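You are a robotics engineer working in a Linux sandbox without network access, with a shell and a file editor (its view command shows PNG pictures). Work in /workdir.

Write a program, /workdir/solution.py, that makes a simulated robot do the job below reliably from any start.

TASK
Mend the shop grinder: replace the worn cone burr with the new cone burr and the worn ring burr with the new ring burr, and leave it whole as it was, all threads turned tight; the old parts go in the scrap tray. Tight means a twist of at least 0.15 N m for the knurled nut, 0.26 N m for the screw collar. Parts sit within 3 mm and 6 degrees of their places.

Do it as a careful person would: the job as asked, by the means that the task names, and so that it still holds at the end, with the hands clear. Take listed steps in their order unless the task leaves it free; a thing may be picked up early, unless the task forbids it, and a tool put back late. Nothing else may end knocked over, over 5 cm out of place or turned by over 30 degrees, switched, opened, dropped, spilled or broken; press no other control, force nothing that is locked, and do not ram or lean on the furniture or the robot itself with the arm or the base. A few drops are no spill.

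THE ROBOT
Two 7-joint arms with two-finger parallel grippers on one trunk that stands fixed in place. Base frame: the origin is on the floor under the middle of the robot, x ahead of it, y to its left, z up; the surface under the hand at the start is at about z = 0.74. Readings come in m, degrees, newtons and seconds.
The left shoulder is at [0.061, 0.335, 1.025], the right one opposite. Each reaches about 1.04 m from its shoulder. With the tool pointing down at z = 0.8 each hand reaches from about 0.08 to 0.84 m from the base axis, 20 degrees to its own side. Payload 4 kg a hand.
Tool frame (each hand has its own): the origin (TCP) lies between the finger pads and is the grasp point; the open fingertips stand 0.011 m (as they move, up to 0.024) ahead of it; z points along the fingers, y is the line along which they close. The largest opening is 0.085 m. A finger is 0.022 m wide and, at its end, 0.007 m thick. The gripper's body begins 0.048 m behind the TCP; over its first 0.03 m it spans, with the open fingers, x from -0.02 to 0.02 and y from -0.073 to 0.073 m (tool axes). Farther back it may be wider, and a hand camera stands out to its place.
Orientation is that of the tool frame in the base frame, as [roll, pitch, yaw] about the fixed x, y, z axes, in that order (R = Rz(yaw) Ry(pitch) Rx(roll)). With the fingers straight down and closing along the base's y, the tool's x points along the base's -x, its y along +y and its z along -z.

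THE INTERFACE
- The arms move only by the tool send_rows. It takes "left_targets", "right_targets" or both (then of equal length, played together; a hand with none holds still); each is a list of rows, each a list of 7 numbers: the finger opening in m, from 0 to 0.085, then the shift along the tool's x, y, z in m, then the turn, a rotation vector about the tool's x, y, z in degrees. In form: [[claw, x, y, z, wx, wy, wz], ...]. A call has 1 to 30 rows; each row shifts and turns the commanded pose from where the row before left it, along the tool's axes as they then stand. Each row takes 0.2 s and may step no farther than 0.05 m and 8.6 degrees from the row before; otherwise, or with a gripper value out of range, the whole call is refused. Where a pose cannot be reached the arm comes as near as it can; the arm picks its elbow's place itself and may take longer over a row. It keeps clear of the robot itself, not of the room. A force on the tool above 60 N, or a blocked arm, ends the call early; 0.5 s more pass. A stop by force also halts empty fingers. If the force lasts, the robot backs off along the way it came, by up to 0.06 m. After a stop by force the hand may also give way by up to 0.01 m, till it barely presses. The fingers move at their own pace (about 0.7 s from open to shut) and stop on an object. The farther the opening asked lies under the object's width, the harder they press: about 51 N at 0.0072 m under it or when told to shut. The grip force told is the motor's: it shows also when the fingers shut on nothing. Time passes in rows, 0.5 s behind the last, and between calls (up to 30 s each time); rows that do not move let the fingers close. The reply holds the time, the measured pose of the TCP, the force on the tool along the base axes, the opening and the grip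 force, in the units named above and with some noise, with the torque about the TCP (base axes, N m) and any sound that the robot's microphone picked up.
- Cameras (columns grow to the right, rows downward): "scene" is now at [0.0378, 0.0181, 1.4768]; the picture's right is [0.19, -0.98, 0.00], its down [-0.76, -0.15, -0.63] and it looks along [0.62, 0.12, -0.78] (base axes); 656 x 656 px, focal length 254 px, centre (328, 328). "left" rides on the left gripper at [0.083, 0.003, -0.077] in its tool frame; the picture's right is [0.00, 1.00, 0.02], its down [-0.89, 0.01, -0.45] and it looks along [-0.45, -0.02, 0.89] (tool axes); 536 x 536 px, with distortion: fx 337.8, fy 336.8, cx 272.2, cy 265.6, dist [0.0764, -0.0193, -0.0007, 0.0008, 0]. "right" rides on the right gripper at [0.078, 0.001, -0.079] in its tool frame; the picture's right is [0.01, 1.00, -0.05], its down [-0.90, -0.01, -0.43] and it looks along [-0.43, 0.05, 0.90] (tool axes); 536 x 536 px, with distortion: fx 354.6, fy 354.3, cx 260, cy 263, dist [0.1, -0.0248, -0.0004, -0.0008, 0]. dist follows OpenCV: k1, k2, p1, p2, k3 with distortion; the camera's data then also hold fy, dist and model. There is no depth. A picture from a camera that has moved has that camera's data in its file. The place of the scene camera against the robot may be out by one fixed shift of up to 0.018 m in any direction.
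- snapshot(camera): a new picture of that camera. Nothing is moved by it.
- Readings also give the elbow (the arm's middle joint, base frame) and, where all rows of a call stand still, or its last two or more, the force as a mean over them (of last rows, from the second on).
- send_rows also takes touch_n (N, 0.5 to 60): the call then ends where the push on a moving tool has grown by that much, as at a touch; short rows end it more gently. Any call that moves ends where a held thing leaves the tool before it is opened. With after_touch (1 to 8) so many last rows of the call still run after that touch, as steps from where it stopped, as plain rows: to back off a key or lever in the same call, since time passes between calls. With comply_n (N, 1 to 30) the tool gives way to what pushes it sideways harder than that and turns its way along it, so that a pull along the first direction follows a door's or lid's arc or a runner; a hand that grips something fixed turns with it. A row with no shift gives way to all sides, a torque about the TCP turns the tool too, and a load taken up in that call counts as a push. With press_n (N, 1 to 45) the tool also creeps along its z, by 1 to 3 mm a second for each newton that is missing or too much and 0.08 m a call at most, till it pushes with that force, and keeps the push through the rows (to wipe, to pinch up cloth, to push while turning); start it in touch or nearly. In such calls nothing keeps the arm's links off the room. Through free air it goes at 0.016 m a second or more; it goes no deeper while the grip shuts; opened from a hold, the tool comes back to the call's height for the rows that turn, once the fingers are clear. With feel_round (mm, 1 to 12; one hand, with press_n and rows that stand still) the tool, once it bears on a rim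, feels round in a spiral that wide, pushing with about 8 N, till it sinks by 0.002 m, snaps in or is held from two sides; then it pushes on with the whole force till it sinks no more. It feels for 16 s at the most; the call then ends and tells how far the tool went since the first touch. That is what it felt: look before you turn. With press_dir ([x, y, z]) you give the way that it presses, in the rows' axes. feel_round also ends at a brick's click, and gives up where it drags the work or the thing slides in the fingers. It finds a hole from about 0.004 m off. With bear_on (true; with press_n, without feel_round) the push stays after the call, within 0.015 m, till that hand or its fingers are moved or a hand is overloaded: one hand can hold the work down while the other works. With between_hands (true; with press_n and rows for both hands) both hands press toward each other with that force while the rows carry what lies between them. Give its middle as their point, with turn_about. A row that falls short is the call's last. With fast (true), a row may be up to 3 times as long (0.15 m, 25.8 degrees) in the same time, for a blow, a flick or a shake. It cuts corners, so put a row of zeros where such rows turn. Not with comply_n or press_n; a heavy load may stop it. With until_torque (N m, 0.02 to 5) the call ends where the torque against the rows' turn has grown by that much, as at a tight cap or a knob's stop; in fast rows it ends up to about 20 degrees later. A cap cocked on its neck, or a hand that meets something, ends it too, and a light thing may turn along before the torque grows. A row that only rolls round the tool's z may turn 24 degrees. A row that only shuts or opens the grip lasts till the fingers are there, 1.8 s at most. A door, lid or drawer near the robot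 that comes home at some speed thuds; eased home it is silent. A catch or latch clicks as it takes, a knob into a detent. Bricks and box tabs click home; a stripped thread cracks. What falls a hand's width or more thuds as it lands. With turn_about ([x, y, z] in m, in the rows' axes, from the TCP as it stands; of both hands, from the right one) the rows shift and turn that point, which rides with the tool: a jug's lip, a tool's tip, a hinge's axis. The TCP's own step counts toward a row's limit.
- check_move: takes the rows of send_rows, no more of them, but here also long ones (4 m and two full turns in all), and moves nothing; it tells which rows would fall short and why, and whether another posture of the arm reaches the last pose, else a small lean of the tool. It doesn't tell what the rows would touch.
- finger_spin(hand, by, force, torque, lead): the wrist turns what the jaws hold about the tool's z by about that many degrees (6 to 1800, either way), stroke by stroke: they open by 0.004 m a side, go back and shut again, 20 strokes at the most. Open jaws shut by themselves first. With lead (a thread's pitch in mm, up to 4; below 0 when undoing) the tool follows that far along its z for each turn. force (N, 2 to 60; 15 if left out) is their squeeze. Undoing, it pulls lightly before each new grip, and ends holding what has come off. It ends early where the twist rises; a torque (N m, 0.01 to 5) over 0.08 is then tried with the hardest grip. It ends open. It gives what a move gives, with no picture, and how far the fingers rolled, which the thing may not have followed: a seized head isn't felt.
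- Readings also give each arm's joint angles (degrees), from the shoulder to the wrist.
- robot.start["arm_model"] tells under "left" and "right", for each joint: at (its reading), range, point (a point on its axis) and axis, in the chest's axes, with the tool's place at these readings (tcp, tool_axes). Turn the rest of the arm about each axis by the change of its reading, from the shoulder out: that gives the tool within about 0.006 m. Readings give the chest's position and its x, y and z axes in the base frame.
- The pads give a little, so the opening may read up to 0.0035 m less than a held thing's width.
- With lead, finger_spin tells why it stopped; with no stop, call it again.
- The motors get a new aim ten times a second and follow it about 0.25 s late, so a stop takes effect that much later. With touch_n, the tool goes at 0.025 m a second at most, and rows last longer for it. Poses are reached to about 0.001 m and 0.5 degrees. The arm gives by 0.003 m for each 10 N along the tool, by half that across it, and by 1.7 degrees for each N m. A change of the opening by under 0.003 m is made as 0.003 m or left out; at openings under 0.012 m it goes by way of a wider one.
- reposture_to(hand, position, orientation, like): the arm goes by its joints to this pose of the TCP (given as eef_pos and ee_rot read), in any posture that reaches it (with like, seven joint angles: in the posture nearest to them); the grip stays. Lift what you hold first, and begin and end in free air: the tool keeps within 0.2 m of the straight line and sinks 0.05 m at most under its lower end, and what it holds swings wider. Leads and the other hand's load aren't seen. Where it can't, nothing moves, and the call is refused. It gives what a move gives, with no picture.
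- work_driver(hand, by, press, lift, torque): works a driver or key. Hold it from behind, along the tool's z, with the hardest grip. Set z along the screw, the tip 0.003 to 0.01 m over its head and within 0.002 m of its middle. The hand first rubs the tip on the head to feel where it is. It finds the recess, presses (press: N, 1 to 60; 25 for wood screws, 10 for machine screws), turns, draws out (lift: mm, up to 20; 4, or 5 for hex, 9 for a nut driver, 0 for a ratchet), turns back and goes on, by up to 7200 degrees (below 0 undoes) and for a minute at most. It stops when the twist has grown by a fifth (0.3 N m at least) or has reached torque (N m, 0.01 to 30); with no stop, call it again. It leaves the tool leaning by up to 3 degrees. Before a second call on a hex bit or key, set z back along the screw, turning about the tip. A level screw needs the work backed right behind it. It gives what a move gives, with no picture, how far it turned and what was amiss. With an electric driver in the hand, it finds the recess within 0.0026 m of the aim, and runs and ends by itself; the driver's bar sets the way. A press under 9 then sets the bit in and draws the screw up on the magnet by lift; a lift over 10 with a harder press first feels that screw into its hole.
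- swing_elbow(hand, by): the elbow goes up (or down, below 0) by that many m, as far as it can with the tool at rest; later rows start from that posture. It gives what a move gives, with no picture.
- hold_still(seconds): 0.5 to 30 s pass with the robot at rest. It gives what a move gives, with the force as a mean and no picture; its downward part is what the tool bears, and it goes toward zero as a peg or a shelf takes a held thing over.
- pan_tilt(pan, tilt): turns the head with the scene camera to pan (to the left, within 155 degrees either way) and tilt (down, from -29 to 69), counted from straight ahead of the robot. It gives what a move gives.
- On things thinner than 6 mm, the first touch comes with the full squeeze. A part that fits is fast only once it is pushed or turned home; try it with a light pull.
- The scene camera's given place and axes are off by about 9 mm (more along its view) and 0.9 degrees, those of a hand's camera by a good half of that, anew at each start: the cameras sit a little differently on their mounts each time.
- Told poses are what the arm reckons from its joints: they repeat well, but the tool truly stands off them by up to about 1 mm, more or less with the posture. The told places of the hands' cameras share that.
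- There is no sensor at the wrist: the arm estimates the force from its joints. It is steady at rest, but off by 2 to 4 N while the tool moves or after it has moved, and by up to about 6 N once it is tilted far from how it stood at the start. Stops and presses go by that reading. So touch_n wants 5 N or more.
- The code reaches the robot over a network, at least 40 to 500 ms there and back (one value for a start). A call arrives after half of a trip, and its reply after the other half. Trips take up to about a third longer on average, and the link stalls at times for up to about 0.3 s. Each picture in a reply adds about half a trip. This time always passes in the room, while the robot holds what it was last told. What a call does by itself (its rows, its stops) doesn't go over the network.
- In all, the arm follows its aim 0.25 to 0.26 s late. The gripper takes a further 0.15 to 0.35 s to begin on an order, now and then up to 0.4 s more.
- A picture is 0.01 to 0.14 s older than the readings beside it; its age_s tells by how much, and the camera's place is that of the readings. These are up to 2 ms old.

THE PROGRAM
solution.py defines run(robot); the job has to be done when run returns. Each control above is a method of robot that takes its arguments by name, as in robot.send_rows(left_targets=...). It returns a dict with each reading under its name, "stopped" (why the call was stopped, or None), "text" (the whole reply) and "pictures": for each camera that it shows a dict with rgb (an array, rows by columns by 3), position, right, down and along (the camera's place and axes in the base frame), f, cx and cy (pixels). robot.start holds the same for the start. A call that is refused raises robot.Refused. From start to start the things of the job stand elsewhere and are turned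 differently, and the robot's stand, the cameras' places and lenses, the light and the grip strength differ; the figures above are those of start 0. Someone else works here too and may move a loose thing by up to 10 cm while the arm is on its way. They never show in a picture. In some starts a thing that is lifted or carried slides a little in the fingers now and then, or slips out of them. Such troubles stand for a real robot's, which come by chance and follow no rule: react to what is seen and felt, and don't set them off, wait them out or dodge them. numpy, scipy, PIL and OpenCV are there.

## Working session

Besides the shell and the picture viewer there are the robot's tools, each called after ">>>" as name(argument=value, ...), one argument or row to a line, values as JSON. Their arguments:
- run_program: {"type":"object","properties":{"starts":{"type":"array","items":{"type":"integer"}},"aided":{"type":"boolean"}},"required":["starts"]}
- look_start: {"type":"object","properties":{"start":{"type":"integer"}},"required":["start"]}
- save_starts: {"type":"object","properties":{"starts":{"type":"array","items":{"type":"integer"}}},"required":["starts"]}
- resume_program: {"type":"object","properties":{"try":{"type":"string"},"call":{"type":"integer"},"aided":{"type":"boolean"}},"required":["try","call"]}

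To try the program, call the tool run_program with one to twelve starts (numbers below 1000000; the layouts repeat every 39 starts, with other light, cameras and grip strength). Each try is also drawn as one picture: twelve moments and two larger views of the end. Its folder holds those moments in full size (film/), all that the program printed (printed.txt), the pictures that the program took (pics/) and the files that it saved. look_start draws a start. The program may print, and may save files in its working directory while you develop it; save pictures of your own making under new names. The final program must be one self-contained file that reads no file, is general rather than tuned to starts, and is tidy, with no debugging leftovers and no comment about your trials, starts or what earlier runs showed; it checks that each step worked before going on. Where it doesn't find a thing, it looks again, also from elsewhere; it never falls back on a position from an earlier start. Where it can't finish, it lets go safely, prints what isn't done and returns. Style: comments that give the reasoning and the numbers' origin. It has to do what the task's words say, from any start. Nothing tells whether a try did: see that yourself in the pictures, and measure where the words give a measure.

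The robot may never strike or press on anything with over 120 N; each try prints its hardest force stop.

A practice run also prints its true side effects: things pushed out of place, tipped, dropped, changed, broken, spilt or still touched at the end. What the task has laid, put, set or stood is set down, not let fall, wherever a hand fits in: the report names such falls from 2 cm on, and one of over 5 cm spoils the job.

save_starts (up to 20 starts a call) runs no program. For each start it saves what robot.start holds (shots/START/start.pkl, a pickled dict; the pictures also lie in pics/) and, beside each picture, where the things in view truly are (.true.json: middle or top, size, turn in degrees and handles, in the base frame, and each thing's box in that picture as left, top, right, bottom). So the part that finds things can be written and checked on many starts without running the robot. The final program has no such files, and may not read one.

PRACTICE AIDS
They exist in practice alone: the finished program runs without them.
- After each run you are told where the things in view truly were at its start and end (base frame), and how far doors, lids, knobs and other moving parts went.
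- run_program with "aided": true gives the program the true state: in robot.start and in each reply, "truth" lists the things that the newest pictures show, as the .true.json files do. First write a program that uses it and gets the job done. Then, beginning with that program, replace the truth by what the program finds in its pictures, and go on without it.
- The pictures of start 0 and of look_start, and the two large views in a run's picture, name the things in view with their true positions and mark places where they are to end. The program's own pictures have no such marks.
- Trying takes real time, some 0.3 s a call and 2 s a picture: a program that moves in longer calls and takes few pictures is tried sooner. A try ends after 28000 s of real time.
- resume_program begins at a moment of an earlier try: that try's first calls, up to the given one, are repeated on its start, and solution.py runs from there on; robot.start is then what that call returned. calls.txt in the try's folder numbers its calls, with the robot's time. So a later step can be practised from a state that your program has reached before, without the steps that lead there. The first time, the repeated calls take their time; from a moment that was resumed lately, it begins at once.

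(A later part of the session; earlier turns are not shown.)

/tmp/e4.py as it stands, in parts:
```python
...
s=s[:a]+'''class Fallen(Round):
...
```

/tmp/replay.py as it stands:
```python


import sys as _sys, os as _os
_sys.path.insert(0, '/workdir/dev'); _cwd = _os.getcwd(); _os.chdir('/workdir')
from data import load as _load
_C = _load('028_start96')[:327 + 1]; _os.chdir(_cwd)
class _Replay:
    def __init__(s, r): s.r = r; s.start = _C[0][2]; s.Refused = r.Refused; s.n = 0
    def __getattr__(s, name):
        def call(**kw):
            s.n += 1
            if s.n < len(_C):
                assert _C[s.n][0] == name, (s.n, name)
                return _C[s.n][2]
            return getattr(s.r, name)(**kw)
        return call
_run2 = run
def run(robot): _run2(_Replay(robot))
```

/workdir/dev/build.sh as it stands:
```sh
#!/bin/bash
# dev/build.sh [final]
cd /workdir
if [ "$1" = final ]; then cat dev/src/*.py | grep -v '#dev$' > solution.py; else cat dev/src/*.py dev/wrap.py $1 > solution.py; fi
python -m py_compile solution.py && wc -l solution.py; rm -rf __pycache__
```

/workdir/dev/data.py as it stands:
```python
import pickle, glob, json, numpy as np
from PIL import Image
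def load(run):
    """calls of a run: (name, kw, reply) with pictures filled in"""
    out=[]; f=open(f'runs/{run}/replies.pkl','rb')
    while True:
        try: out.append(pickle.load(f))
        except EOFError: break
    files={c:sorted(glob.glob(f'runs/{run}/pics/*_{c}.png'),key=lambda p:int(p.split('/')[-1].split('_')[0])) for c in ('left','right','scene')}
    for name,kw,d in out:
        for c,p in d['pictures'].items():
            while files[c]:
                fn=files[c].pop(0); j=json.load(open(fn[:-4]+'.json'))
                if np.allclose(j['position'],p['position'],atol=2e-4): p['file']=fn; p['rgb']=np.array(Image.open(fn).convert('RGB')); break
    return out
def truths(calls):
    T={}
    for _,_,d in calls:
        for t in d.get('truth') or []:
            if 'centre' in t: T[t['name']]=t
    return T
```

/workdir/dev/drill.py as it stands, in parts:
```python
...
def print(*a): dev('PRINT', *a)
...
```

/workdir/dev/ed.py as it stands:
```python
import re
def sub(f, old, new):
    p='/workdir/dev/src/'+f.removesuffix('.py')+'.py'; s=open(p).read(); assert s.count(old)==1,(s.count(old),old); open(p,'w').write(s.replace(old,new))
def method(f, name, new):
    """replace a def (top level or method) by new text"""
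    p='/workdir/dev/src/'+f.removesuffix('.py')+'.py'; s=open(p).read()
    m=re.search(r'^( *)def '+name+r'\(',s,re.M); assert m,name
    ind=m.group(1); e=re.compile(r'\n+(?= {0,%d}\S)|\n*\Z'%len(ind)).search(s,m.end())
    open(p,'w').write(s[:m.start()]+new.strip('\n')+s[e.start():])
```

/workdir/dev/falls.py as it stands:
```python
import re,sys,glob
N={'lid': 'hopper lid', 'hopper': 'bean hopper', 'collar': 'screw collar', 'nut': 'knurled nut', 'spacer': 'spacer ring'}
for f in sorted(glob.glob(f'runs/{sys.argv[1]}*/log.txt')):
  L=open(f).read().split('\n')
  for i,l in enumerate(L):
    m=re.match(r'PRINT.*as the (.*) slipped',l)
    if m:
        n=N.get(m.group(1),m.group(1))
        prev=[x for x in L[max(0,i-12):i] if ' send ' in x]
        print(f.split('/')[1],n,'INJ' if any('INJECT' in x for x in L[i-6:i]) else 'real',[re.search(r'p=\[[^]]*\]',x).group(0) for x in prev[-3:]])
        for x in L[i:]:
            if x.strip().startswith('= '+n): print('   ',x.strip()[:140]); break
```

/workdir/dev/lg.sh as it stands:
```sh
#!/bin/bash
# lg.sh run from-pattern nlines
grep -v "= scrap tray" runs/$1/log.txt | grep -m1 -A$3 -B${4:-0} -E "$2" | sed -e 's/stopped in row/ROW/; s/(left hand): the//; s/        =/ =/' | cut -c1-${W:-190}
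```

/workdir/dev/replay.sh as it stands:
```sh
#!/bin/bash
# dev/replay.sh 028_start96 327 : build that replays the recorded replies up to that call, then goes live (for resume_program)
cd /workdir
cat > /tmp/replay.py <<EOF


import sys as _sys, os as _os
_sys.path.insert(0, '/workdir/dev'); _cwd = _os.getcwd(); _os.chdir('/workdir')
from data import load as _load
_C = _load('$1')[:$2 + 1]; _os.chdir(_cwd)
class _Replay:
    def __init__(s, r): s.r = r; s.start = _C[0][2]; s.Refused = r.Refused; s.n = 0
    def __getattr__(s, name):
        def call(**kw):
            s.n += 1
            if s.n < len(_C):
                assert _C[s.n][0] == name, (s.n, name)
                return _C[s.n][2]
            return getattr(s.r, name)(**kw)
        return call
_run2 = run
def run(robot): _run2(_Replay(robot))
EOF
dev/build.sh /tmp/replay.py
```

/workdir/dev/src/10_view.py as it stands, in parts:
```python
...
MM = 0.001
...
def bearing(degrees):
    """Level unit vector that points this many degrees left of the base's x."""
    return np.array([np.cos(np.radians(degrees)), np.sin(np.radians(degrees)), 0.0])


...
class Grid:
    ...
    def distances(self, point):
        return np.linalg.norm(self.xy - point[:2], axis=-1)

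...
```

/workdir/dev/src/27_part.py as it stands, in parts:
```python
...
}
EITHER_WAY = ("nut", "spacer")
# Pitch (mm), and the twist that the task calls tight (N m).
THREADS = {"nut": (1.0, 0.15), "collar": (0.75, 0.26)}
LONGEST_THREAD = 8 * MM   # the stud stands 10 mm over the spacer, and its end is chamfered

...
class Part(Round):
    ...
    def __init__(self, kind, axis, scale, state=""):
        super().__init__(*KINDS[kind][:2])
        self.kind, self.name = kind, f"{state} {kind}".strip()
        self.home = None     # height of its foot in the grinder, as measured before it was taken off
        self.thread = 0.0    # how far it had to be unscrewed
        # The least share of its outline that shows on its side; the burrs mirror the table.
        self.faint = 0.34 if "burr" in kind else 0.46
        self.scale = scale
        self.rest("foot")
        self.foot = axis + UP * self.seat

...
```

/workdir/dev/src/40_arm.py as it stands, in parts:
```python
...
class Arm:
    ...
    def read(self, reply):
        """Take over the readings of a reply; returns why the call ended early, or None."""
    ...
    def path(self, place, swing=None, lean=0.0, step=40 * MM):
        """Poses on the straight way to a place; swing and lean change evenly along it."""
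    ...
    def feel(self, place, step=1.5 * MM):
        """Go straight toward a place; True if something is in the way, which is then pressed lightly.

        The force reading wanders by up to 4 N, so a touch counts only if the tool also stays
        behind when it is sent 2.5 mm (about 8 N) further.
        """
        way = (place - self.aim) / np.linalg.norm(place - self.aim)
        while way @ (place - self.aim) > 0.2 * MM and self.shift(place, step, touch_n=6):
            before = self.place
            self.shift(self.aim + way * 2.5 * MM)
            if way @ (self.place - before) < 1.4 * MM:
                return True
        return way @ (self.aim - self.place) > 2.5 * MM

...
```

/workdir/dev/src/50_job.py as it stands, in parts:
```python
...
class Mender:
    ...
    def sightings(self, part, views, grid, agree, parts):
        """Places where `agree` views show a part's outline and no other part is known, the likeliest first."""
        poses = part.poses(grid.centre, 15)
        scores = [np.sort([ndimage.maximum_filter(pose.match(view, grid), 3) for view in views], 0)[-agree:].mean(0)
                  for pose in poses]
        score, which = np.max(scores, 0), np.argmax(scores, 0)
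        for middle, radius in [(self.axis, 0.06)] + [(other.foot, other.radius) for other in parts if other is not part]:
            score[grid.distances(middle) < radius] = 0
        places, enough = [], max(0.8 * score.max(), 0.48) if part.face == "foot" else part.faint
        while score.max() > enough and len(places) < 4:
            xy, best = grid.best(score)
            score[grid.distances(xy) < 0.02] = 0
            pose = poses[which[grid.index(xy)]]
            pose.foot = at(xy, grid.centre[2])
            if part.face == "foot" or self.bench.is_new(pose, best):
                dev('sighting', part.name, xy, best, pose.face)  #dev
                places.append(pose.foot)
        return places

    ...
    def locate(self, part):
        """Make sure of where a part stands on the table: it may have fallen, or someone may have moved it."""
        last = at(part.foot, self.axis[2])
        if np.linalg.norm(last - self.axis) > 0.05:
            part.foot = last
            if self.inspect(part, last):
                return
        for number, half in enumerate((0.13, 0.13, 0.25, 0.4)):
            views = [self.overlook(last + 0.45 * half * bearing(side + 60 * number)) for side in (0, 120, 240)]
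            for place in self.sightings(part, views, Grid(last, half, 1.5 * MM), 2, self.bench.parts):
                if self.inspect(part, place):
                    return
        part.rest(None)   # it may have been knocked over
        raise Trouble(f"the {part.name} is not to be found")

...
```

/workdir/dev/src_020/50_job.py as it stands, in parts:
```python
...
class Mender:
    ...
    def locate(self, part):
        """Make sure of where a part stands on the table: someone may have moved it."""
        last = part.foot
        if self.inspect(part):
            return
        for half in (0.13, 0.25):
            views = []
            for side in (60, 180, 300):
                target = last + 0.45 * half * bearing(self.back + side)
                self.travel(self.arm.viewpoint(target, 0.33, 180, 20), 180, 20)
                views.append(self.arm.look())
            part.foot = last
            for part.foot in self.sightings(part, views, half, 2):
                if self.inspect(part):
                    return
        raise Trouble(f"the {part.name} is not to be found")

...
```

```bash
cd /workdir && cat > /tmp/e1.py <<'E'
import sys; sys.path.insert(0,'dev')
from ed import *
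sub('27_part','''        # The least share of its outline that shows on its side; the burrs mirror the table.
        self.faint = 0.34 if "burr" in kind else 0.46
''','''        self.faint = FAINT.get(kind, 0.45)
''')
sub('27_part','''EITHER_WAY = ("nut", "spacer")
''','''EITHER_WAY = ("nut", "spacer")
# The least share of a part's outline that shows when it lies on its side; the burrs mirror the table.
FAINT = {"ring burr": 0.34, "cone burr": 0.34, "nut": 0.54, "spacer": 0.5}
''')
sub('50_job','''        for middle, radius in [(self.axis, 0.06)] + [(other.foot, other.radius) for other in parts if other is not part]:
            score[grid.distances(middle) < radius] = 0
''','''        # The square tabs that hold down the grinder's plate look like a small part on its side.
        known = [(self.axis + 0.076 * part.scale * bearing(self.back + side), 0.012) for side in (-90, 90)]
        known += [(self.axis, 0.06)] + [(other.foot, other.radius) for other in parts if other is not part]
        for middle, radius in known:
            score[grid.distances(middle) < radius] = 0
''')
sub('50_job','''        for number, half in enumerate((0.13, 0.13, 0.25, 0.4)):
            views = [self''','''        views = []
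        for number, half in enumerate((0.13, 0.2, 0.32, 0.5)):
            views += [self''')
E
python /tmp/e1.py && dev/replay.sh 028_start96 327
```

```text
1646 solution.py
```

>>> resume_program(
  try="028_start96",
  call=327,
  aided=true,
)

```text
start 96: the program ran to its end; ended at 1653 s after 603 calls; force stops 0; side effects: none; picture: runs/030_start96/film.png
truly, at the start (base frame, m): new cone burr middle [0.531, 0.007, 0.744], turned 113.0 degrees; new ring burr middle [0.526, -0.098, 0.743], turned -51.0 degrees; bean hopper middle [0.584, 0.2, 0.945], turned -92.0 degrees; hopper lid middle [0.584, 0.2, 1.002], turned -92.0 degrees; screw collar middle [0.584, 0.2, 0.882], turned -92.0 degrees; scrap tray top [0.697, 0.408, 0.735], turned -103.0 degrees; outlet gate middle [0.508, -0.175, 0.773], turned -87.0 degrees; slotted block middle [0.508, -0.175, 0.742], turned -87.0 degrees; white bush middle [0.589, -0.165, 0.744], turned -85.0 degrees
truly, at the end (base frame, m): bean hopper middle [0.584, 0.2, 0.945], turned -93.0 degrees; hopper lid middle [0.584, 0.2, 1.002], turned -92.0 degrees; screw collar middle [0.584, 0.2, 0.882], turned -84.0 degrees; worn cone burr middle [0.69, 0.373, 0.748], turned 46.0 degrees; worn ring burr middle [0.703, 0.428, 0.747], turned -40.0 degrees; scrap tray top [0.697, 0.408, 0.735], turned -103.0 degrees; outlet gate middle [0.508, -0.176, 0.773], turned -87.0 degrees; leaflet middle [0.841, -0.026, 0.874], turned -85.0 degrees
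Beginning this step anew, as the nut slipped out of the fingers.
Beginning this step anew, as the collar slipped out of the fingers.
```

```bash
cd /workdir && dev/build.sh && rm -rf dev/src_030 && cp -r dev/src dev/src_030
```

```text
1628 solution.py
```

>>> run_program(
  starts=[195,196,197,198,199,200,201,202,203,204,205,206],
  aided=true,
)

```text
start 195: the program ran to its end; ended at 1599 s after 810 calls; force stops 0; side effects: none; picture: runs/031_start195/film.png
truly, at the start (base frame, m): new cone burr middle [0.427, -0.076, 0.752], turned 128.0 degrees; new ring burr middle [0.537, -0.068, 0.751], turned 138.0 degrees; bean hopper middle [0.6, 0.106, 0.939], turned -98.0 degrees; hopper lid middle [0.6, 0.106, 0.992], turned -98.0 degrees; screw collar middle [0.6, 0.106, 0.88], turned -98.0 degrees; scrap tray top [0.73, 0.3, 0.743], turned -81.0 degrees; outlet gate middle [0.414, -0.195, 0.782], turned -134.0 degrees
truly, at the end (base frame, m): bean hopper middle [0.6, 0.106, 0.939], turned -98.0 degrees; hopper lid middle [0.6, 0.106, 0.992], turned -97.0 degrees; screw collar middle [0.6, 0.106, 0.88], turned 132.0 degrees; worn cone burr middle [0.737, 0.264, 0.755], turned -156.0 degrees; worn ring burr middle [0.727, 0.32, 0.755], turned -91.0 degrees; scrap tray top [0.73, 0.3, 0.743], turned -81.0 degrees; outlet gate middle [0.414, -0.195, 0.782], turned -134.0 degrees

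start 196: the program ran to its end; ended at 1787 s after 828 calls; force stops 0; side effects: none; picture: runs/031_start196/film.png
truly, at the start (base frame, m): new cone burr middle [0.718, -0.107, 0.762], turned -8.0 degrees; new ring burr middle [0.515, -0.065, 0.761], turned -139.0 degrees; bean hopper middle [0.627, 0.13, 0.953], turned -94.0 degrees; hopper lid middle [0.627, 0.13, 1.006], turned -94.0 degrees; screw collar middle [0.627, 0.13, 0.892], turned -94.0 degrees; scrap tray top [0.73, 0.321, 0.754], turned -92.0 degrees; outlet gate middle [0.476, -0.205, 0.792], turned -117.0 degrees; slotted block middle [0.476, -0.205, 0.761], turned -117.0 degrees
truly, at the end (base frame, m): bean hopper middle [0.627, 0.13, 0.953], turned -93.0 degrees; hopper lid middle [0.628, 0.13, 1.006], turned -94.0 degrees; screw collar middle [0.627, 0.13, 0.892], turned 42.0 degrees; worn cone burr middle [0.729, 0.286, 0.766], turned -93.0 degrees; worn ring burr middle [0.731, 0.342, 0.765], turned -44.0 degrees; scrap tray top [0.73, 0.321, 0.754], turned -92.0 degrees; outlet gate middle [0.476, -0.205, 0.792], turned -117.0 degrees; star knob middle [0.647, -0.196, 0.767], turned -150.0 degrees

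start 197: the program ran to its end; ended at 1558 s after 849 calls; force stops 0; side effects: none; picture: runs/031_start197/film.png
truly, at the start (base frame, m): new cone burr middle [0.564, -0.045, 0.749], turned 107.0 degrees; new ring burr middle [0.476, -0.049, 0.748], turned 18.0 degrees; bean hopper middle [0.547, 0.223, 0.937], turned -85.0 degrees; hopper lid middle [0.547, 0.223, 0.989], turned -85.0 degrees; screw collar middle [0.547, 0.223, 0.877], turned -85.0 degrees; scrap tray top [0.637, 0.403, 0.741], turned -91.0 degrees; outlet gate middle [0.48, -0.139, 0.778], turned -58.0 degrees; slotted block middle [0.48, -0.139, 0.748], turned -58.0 degrees; white bush middle [0.556, -0.107, 0.751], turned -58.0 degrees
truly, at the end (base frame, m): bean hopper middle [0.548, 0.223, 0.937], turned -83.0 degrees; hopper lid middle [0.547, 0.222, 0.989], turned -85.0 degrees; screw collar middle [0.547, 0.223, 0.877], turned -22.0 degrees; worn cone burr middle [0.636, 0.366, 0.753], turned 7.0 degrees; worn ring burr middle [0.637, 0.424, 0.752], turned -26.0 degrees; scrap tray top [0.637, 0.403, 0.741], turned -91.0 degrees; outlet gate middle [0.48, -0.139, 0.778], turned -58.0 degrees; white bush middle [0.556, -0.107, 0.751], turned -58.0 degrees

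start 198: the program ran to its end; ended at 1563 s after 846 calls; force stops 0; side effects: none; picture: runs/031_start198/film.png
truly, at the start (base frame, m): new cone burr middle [0.492, -0.152, 0.756], turned 113.0 degrees; new ring burr middle [0.394, 0.142, 0.755], turned -97.0 degrees; bean hopper middle [0.525, 0.176, 0.953], turned -89.0 degrees; hopper lid middle [0.525, 0.176, 1.009], turned -89.0 degrees; screw collar middle [0.525, 0.176, 0.891], turned -89.0 degrees; scrap tray top [0.624, 0.391, 0.748], turned -103.0 degrees; outlet gate middle [0.398, -0.144, 0.788], turned -47.0 degrees; slotted block middle [0.398, -0.144, 0.756], turned -47.0 degrees; white bush middle [0.545, -0.192, 0.757], turned -120.0 degrees
truly, at the end (base frame, m): bean hopper middle [0.525, 0.176, 0.953], turned -88.0 degrees; hopper lid middle [0.525, 0.176, 1.009], turned -89.0 degrees; screw collar middle [0.525, 0.176, 0.891], turned 2.0 degrees; worn cone burr middle [0.617, 0.358, 0.761], turned -39.0 degrees; worn ring burr middle [0.63, 0.412, 0.76], turned -32.0 degrees; scrap tray top [0.624, 0.391, 0.748], turned -103.0 degrees; outlet gate middle [0.398, -0.144, 0.788], turned -47.0 degrees

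start 199: the program ran to its end; ended at 1475 s after 813 calls; force stops 0; side effects: none; picture: runs/031_start199/film.png
truly, at the start (base frame, m): new cone burr middle [0.58, 0.04, 0.759], turned 159.0 degrees; new ring burr middle [0.734, 0.048, 0.758], turned 104.0 degrees; bean hopper middle [0.653, 0.149, 0.957], turned -88.0 degrees; hopper lid middle [0.653, 0.149, 1.012], turned -88.0 degrees; screw collar middle [0.653, 0.149, 0.894], turned -88.0 degrees; scrap tray top [0.728, 0.363, 0.75], turned -73.0 degrees
truly, at the end (base frame, m): bean hopper middle [0.653, 0.149, 0.957], turned -89.0 degrees; hopper lid middle [0.653, 0.15, 1.012], turned -88.0 degrees; screw collar middle [0.653, 0.149, 0.894], turned -53.0 degrees; worn cone burr middle [0.739, 0.329, 0.763], turned -72.0 degrees; worn ring burr middle [0.723, 0.381, 0.762], turned -97.0 degrees; scrap tray top [0.728, 0.363, 0.75], turned -73.0 degrees; outlet gate middle [0.536, -0.182, 0.788], turned -80.0 degrees

start 200: the program ran to its end; ended at 1517 s after 840 calls; force stops 0; side effects: none; picture: runs/031_start200/film.png
truly, at the start (base frame, m): new cone burr middle [0.537, 0.098, 0.757], turned 175.0 degrees; new ring burr middle [0.422, -0.091, 0.756], turned -122.0 degrees; bean hopper middle [0.456, 0.181, 0.947], turned -85.0 degrees; hopper lid middle [0.456, 0.181, 1.0], turned -85.0 degrees; screw collar middle [0.456, 0.181, 0.887], turned 92.0 degrees; scrap tray top [0.553, 0.379, 0.749], turned -67.0 degrees; outlet gate middle [0.364, -0.189, 0.789], turned -88.0 degrees
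truly, at the end (base frame, m): bean hopper middle [0.457, 0.18, 0.946], turned -86.0 degrees; hopper lid middle [0.456, 0.181, 0.999], turned -85.0 degrees; screw collar middle [0.456, 0.181, 0.886], turned 65.0 degrees; worn cone burr middle [0.567, 0.347, 0.761], turned -62.0 degrees; worn ring burr middle [0.547, 0.399, 0.76], turned -77.0 degrees; scrap tray top [0.553, 0.38, 0.749], turned -67.0 degrees; outlet gate middle [0.364, -0.189, 0.789], turned -88.0 degrees
Beginning this step anew, as the worn ring burr slipped out of the fingers.

start 201: the program ran to its end; ended at 1415 s after 798 calls; force stops 0; side effects: none; picture: runs/031_start201/film.png
truly, at the start (base frame, m): new cone burr middle [0.554, 0.037, 0.752], turned -36.0 degrees; new ring burr middle [0.59, -0.103, 0.751], turned 150.0 degrees; bean hopper middle [0.66, 0.16, 0.941], turned -88.0 degrees; hopper lid middle [0.66, 0.16, 0.995], turned -88.0 degrees; screw collar middle [0.66, 0.16, 0.882], turned -88.0 degrees; scrap tray top [0.766, 0.337, 0.744], turned -71.0 degrees; thick bleach bottle middle [0.54, 0.332, 0.873], turned 62.0 degrees
truly, at the end (base frame, m): bean hopper middle [0.659, 0.159, 0.941], turned -88.0 degrees; hopper lid middle [0.659, 0.16, 0.995], turned -88.0 degrees; screw collar middle [0.66, 0.16, 0.882], turned 157.0 degrees; worn cone burr middle [0.778, 0.303, 0.756], turned -59.0 degrees; worn ring burr middle [0.759, 0.357, 0.755], turned -4.0 degrees; scrap tray top [0.766, 0.337, 0.744], turned -71.0 degrees; outlet gate middle [0.583, -0.192, 0.786], turned -50.0 degrees; white bush middle [0.687, -0.169, 0.753], turned -78.0 degrees
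Beginning this step anew, as the worn ring burr slipped out of the fingers.

start 202: the program ran to its end; ended at 1453 s after 780 calls; force stops 0; side effects: none; picture: runs/031_start202/film.png
truly, at the start (base frame, m): new cone burr middle [0.527, 0.114, 0.742], turned -162.0 degrees; new ring burr middle [0.643, 0.053, 0.741], turned -28.0 degrees; bean hopper middle [0.598, 0.255, 0.932], turned -85.0 degrees; hopper lid middle [0.598, 0.255, 0.986], turned -85.0 degrees; screw collar middle [0.598, 0.255, 0.872], turned 94.0 degrees; scrap tray top [0.672, 0.469, 0.734], turned -83.0 degrees; outlet gate middle [0.486, -0.143, 0.775], turned -134.0 degrees; washing-up liquid middle [0.465, 0.414, 0.826], turned -46.0 degrees
truly, at the end (base frame, m): bean hopper middle [0.598, 0.254, 0.932], turned -85.0 degrees; hopper lid middle [0.598, 0.254, 0.985], turned -84.0 degrees; screw collar middle [0.598, 0.255, 0.872], turned 169.0 degrees; worn cone burr middle [0.678, 0.433, 0.746], turned 83.0 degrees; worn ring burr middle [0.671, 0.489, 0.745], turned -107.0 degrees; scrap tray top [0.672, 0.469, 0.734], turned -83.0 degrees; white bush middle [0.611, -0.075, 0.743], turned -74.0 degrees; leaflet middle [0.885, 0.072, 0.864], turned -80.0 degrees

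start 203: the program ran to its end; ended at 1606 s after 800 calls; force stops 0; side effects: none; picture: runs/031_start203/film.png
truly, at the start (base frame, m): new cone burr middle [0.531, 0.066, 0.752], turned -159.0 degrees; new ring burr middle [0.669, 0.114, 0.751], turned -75.0 degrees; bean hopper middle [0.583, 0.258, 0.941], turned -81.0 degrees; hopper lid middle [0.583, 0.258, 0.995], turned -81.0 degrees; screw collar middle [0.583, 0.258, 0.882], turned 138.0 degrees; scrap tray top [0.661, 0.458, 0.744], turned -98.0 degrees; washing-up liquid middle [0.452, 0.408, 0.835], turned -120.0 degrees; outlet gate middle [0.553, -0.07, 0.784], turned -56.0 degrees; slotted block middle [0.553, -0.07, 0.752], turned -56.0 degrees
truly, at the end (base frame, m): bean hopper middle [0.583, 0.258, 0.941], turned -82.0 degrees; hopper lid middle [0.582, 0.258, 0.994], turned -81.0 degrees; screw collar middle [0.583, 0.258, 0.881], turned 84.0 degrees; worn cone burr middle [0.657, 0.423, 0.756], turned 6.0 degrees; worn ring burr middle [0.665, 0.479, 0.755], turned -24.0 degrees; scrap tray top [0.662, 0.458, 0.744], turned -98.0 degrees; outlet gate middle [0.553, -0.07, 0.784], turned -56.0 degrees; leaflet middle [0.842, 0.184, 0.868], turned -87.0 degrees; slotted block middle [0.553, -0.07, 0.752], turned -56.0 degrees

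start 204: the program ran to its end; ended at 1638 s after 864 calls; force stops 0; side effects: none; picture: runs/031_start204/film.png
truly, at the start (base frame, m): new cone burr middle [0.476, 0.101, 0.745], turned 97.0 degrees; new ring burr middle [0.436, -0.051, 0.744], turned 157.0 degrees; bean hopper middle [0.606, 0.121, 0.944], turned -101.0 degrees; hopper lid middle [0.606, 0.121, 1.0], turned -101.0 degrees; screw collar middle [0.606, 0.121, 0.881], turned -101.0 degrees; scrap tray top [0.762, 0.277, 0.736], turned -90.0 degrees; outlet gate middle [0.466, -0.22, 0.775], turned -68.0 degrees
truly, at the end (base frame, m): bean hopper middle [0.606, 0.12, 0.944], turned -101.0 degrees; hopper lid middle [0.606, 0.12, 1.0], turned -101.0 degrees; screw collar middle [0.606, 0.121, 0.881], turned -146.0 degrees; worn cone burr middle [0.763, 0.243, 0.749], turned -102.0 degrees; worn ring burr middle [0.763, 0.298, 0.748], turned -113.0 degrees; scrap tray top [0.762, 0.277, 0.736], turned -90.0 degrees; washing-up liquid middle [0.617, -0.074, 0.828], turned 132.0 degrees; outlet gate middle [0.466, -0.22, 0.775], turned -68.0 degrees

start 205: the program ran to its end; ended at 2251 s after 1340 calls; force stops 0; side effects: none; picture: runs/031_start205/film.png
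truly, at the start (base frame, m): new cone burr middle [0.49, -0.128, 0.76], turned 155.0 degrees; new ring burr middle [0.486, 0.009, 0.759], turned -130.0 degrees; bean hopper middle [0.565, 0.161, 0.961], turned -89.0 degrees; hopper lid middle [0.565, 0.161, 1.018], turned -89.0 degrees; screw collar middle [0.565, 0.161, 0.898], turned -89.0 degrees; scrap tray top [0.65, 0.386, 0.751], turned -99.0 degrees; thick bleach bottle middle [0.442, 0.408, 0.881], turned 146.0 degrees; outlet gate middle [0.439, -0.183, 0.788], turned -129.0 degrees; slotted block middle [0.439, -0.183, 0.759], turned -129.0 degrees
truly, at the end (base frame, m): bean hopper middle [0.566, 0.161, 0.961], turned -90.0 degrees; hopper lid middle [0.566, 0.161, 1.018], turned -89.0 degrees; screw collar middle [0.565, 0.161, 0.898], turned 138.0 degrees; worn cone burr middle [0.644, 0.349, 0.764], turned 156.0 degrees; worn ring burr middle [0.653, 0.406, 0.763], turned -123.0 degrees; scrap tray top [0.65, 0.386, 0.751], turned -99.0 degrees; outlet gate middle [0.439, -0.183, 0.788], turned -129.0 degrees
Beginning this step anew, as the worn cone burr slipped out of the fingers.
Beginning this step anew, as the new cone burr could not be picked up.
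Beginning this step anew, as the new cone burr could not be picked up.
Beginning this step anew, as the new cone burr could not be picked up.
Beginning this step anew, as the new cone burr could not be picked up.

start 206: the program ran to its end; ended at 1595 s after 841 calls; force stops 0; side effects: none; picture: runs/031_start206/film.png
truly, at the start (base frame, m): new cone burr middle [0.487, 0.074, 0.75], turned -127.0 degrees; new ring burr middle [0.395, 0.191, 0.749], turned -99.0 degrees; bean hopper middle [0.509, 0.276, 0.948], turned -77.0 degrees; hopper lid middle [0.509, 0.276, 1.004], turned -77.0 degrees; screw collar middle [0.509, 0.276, 0.886], turned -77.0 degrees; scrap tray top [0.552, 0.468, 0.741], turned -64.0 degrees; outlet gate middle [0.449, -0.102, 0.785], turned -69.0 degrees
truly, at the end (base frame, m): bean hopper middle [0.509, 0.276, 0.948], turned -76.0 degrees; hopper lid middle [0.509, 0.275, 1.004], turned -77.0 degrees; screw collar middle [0.509, 0.276, 0.886], turned -69.0 degrees; worn cone burr middle [0.567, 0.437, 0.754], turned -54.0 degrees; worn ring burr middle [0.543, 0.487, 0.753], turned -81.0 degrees; scrap tray top [0.552, 0.468, 0.741], turned -64.0 degrees; outlet gate middle [0.449, -0.102, 0.785], turned -69.0 degrees; star knob middle [0.628, -0.029, 0.753], turned -111.0 degrees; white bush middle [0.541, -0.062, 0.751], turned -39.0 degrees
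```

```bash
cd /workdir && python dev/falls.py 031; grep -n "^inspect new cone\|^PRINT\|^VS new cone\|^grip new cone\|^pick new cone\|= new cone" runs/031_start205/log.txt | sed -e 's/\[0\.[0-9 .]\{30,\}\]//' | cut -c1-110 | sed -n '3,18p;/fit/p'; echo ...;  grep -n "^VS new cone\|^grip new cone\|^pick new cone" runs/031_start205/log.txt | tail -5 | cut -c1-100; W=150 dev/lg.sh 031_start205 "pick new cone" 12 | sed -e 's/ T=\[[^]]*\]//'
```

```text
031_start200 worn ring burr real ['p=[0.4558 0.1817 0.8996]', 'p=[0.4557 0.1813 0.9211]', 'p=[0.4561 0.1819 0.9616]']
    = worn ring burr [0.457, 0.181, 0.873] yaw -76.0 tilt 0 [0.861, 0.884]
031_start201 worn ring burr real ['p=[0.6591 0.1582 0.8902]', 'p=[0.6594 0.1586 0.8958]', 'p=[0.6596 0.1582 0.9176]']
    = worn ring burr [0.659, 0.16, 0.873] yaw -86.0 tilt 0 [0.862, 0.885]
031_start205 worn cone burr real ['p=[0.5652 0.1615 0.9093]', 'p=[0.5649 0.1616 0.9154]', 'p=[0.5647 0.1617 0.9319]']
    = worn cone burr [0.565, 0.162, 0.889] yaw -90.0 tilt 0 [0.876, 0.902]
717:PRINT Beginning this step anew, as the worn cone burr slipped out of the fingers.
788:inspect new cone burr 0.13  {'foot': 0.83}
791:VS new cone burr [ 0.4903 -0.1283  0.7481] [ 0.3 -0.3  1.1]
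792:pick new cone burr 240.0 0.0 0.0082
811:inspect new cone burr 0.13  {'foot': 0.84}
814:VS new cone burr [ 0.4903 -0.1283  0.748 ] [ 0.3 -0.3  1. ]
815:pick new cone burr 135.0 0.0 0.008
835:inspect new cone burr 0.13  {'foot': 0.85}
838:VS new cone burr [ 0.4904 -0.1282  0.7483] [ 0.4 -0.2  1.3]
839:pick new cone burr 240.0 0.0 0.0082
858:inspect new cone burr 0.13  {'foot': 0.84}
861:VS new cone burr [ 0.4903 -0.1283  0.7479] [ 0.3 -0.3  0.9]
862:pick new cone burr 135.0 0.0 0.008
882:inspect new cone burr 0.13  {'foot': 0.84}
885:VS new cone burr [ 0.4905 -0.1282  0.7482] [ 0.5 -0.2  1.2]
886:pick new cone burr 240.0 0.0 0.0082
...
1464:pick new cone burr 240.0 0.0 0.0082
1486:VS new cone burr [ 0.4904 -0.1284  0.7477] [ 0.4 -0.4  0.7]
1487:pick new cone burr 135.0 0.0 0.008
1499:grip new cone burr -0.0
1543:VS new cone burr [0.5651 0.1614 0.8712] [ 0.1 -0.6  0.2]
pick new cone burr 240.0 0.0 0.0082
travel [ 0.4903 -0.1283  0.8324] 240.0 0.0 level 0.13
  466 send n=9 c=34.5  t=848.2 p=[0.4917 -0.1289 0.8808] r=[179.8 0.4 12.9] w=0.0344 g=0.0 F=[-0.5 1.3 0.3] q3=4.0  
  467 send n=2 c=34.5  t=849.2 p=[0.4912 -0.129 0.8355] r=[179.8 0.4 13.1] w=0.0344 g=0.0 F=[-0.4 0.1 1.7] q3=3.9  
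  468 send n=7 c=34.5 {'touch_n': 6} t=851.2 p=[0.4915 -0.1287 0.8047] r=[179.8 0.4 13.1] w=0.0344 g=0.1 F=[-1.0 0.8 -0.1] q3=3.
  469 send n=1 c=34.5  t=852.0 p=[0.4926 -0.1291 0.8099] r=[179.8 0.4 13.1] w=0.0344 g=0.1 F=[0.5 -1.5 -2.0] q3=3.9  
  470 send n=4 c=34.5  t=853.4 p=[0.4923 -0.1294 0.8468] r=[179.7 0.3 13.1] w=0.0344 g=0.1 F=[-0.6 1.5 -0.1] q3=4.0  
travel [ 0.4903 -0.1283  0.8776] 225.0 0.0 level 0.14
  471 send n=2 c=85.0  t=854.9 p=[0.4926 -0.1287 0.8909] r=[179.7 0.4 13.1] w=0.0848 g=0.1 F=[-0.9 0.5 -1.2] q3=4.1  
  472 send n=2 c=85.0  t=855.9 p=[0.4918 -0.1282 0.8909] r=[179.8 0.3 -2.2] w=0.0848 g=0.1 F=[0.4 -1.6 0.8] q3=0.7  
  473 send n=1 c=85.0  t=856.7 p=[0.491 -0.1292 0.8807] r=[179.8 0.4 -2.1] w=0.0848 g=0.1 F=[-0.3 -1.2 0.8] q3=0.8  
  474 send n=1 c=85.0  t=857.5 p=[0.4913 -0.129 0.8809] r=[179.7 0.3 -2.1] w=0.0848 g=0.1 F=[-0.4 -1.0 0.9] q3=0.8  
  475 snapshot {'camera': 'left'}
```

```bash
cd /workdir && cat > /tmp/e1.py <<'E'
import sys; sys.path.insert(0,'dev')
from ed import *
sub('40_arm','''        while way @ (place - self.aim) > 0.2 * MM and''','''        lag = max(way @ (self.aim - self.place), 0)
        while way @ (place - self.aim) > 0.2 * MM and''')
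sub('40_arm','return way @ (self.aim - self.place) > 2.5 * MM','return way @ (self.aim - self.place) > lag + 2.5 * MM')
E
python /tmp/e1.py && dev/build.sh && python - <<'E'
# offset between the aim and the reading at the end of each travel
import glob,re,numpy as np
for f in sorted(glob.glob('/workdir/runs/031*/log.txt')):
    L=open(f).read().split('\n'); out=[]
    for i,l in enumerate(L):
        if 'snapshot' in l and 'left' in l:
            tr=[x for x in L[max(0,i-6):i] if x.startswith('travel')]; s=[x for x in L[max(0,i-3):i] if ' send ' in x]
            if tr and s:
                a=np.array(re.search(r'\[(.*?)\]',tr[-1]).group(1).split(),float); p=np.array(re.search(r'p=\[(.*?)\]',s[-1]).group(1).split(),float); out.append((p-a)*1000)
    o=np.array(out); print(f.split('/')[3],o.min(0).round(1),o.max(0).round(1))
E
python dev/sum.py 031 | head -12 | cut -c1-150
```

```text
1629 solution.py
031_start195 [-1.7 -1.2 -1.7] [1.8 1.9 1. ]
031_start196 [-1.7 -1.1 -0.9] [1.8 1.5 0.9]
031_start197 [-1.6 -1.7 -1.7] [1.7 1.  2.8]
031_start198 [-1.9 -1.3 -0.8] [1.6 1.3 0.8]
031_start199 [-1.3 -1.6 -0.8] [0.8 1.2 1.1]
031_start200 [-2.7 -1.5 -0.7] [1.1 1.2 1.2]
031_start201 [-1.  -0.6 -1.7] [2.  2.2 2.4]
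031_start202 [-1.7 -0.9 -1. ] [1.2 1.8 0.9]
031_start203 [-2.5 -2.1 -2.3] [0.9 1.3 1.3]
031_start204 [-1.9 -1.3 -0.7] [1.6 1.4 1.7]
031_start205 [-1.4 -1.2 -0.9] [1.9 1.3 3.8]
031_start206 [-0.7 -0.9 -0.8] [1.2 1.1 0.9]
031_start195 elbow -0.04 0.01 x1 ncon-0.0 spa+0.3 nut+0.2 nrin+1.0 col+0.0 hop+1.0 lid+0.5
031_start196 elbow -0.04 0.01 x1 ncon+0.2 spa+0.3 nut-0.3 nrin+0.5 col+0.1 hop-0.1 lid+0.3
031_start197 elbow -0.05 0.01 x1 ncon-0.1 spa-0.1 nut-0.1 nrin+0.3 col+0.2 hop+0.0 lid-0.0
031_start198 elbow -0.06 0.00 x1 ncon-0.1 spa+0.0 nut+0.0 nrin+0.3 col+0.4 hop-0.2 lid-0.1
031_start199 elbow -0.03 0.02 x2 ncon-0.0 spa-0.2 nut+1.0 nrin+0.0 col+0.1 hop-0.5 lid+0.1
031_start200 elbow -0.05 0.01 x1 ncon-0.1 spa-0.1 nut+0.2 nrin+0.8 col+0.1 hop+0.0 lid-0.1
031_start201 elbow -0.02 0.01 x1 ncon+0.2 spa-0.3 nut+0.4 nrin+0.5 col-1.0 hop-0.2 lid+0.1
031_start202 elbow -0.07 0.01 x1 ncon+0.4 spa+0.6 nut+0.4 nrin+0.4 col-0.2 hop-0.8 lid-0.4
031_start203 elbow -0.05 -0.01 x1 ncon+0.5 spa+0.3 nut-2.3 nrin+0.5 col+0.1 hop-0.4 lid-0.1
031_start204 elbow -0.05 0.02 x2 ncon-0.3 spa-0.5 nut+0.6 nrin+0.2 col+0.1 hop-0.4 lid-0.2
031_start205 elbow -0.08 0.01 x2 ncon+0.2 spa+0.7 nut+0.4 nrin+0.7 col+0.7 hop-0.2 lid+1.0
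031_start206 elbow -0.07 0.03 x3 ncon+0.0 spa+0.1 nut-0.3 nrin+0.6 col+0.6 hop+0.6 lid-0.1
```

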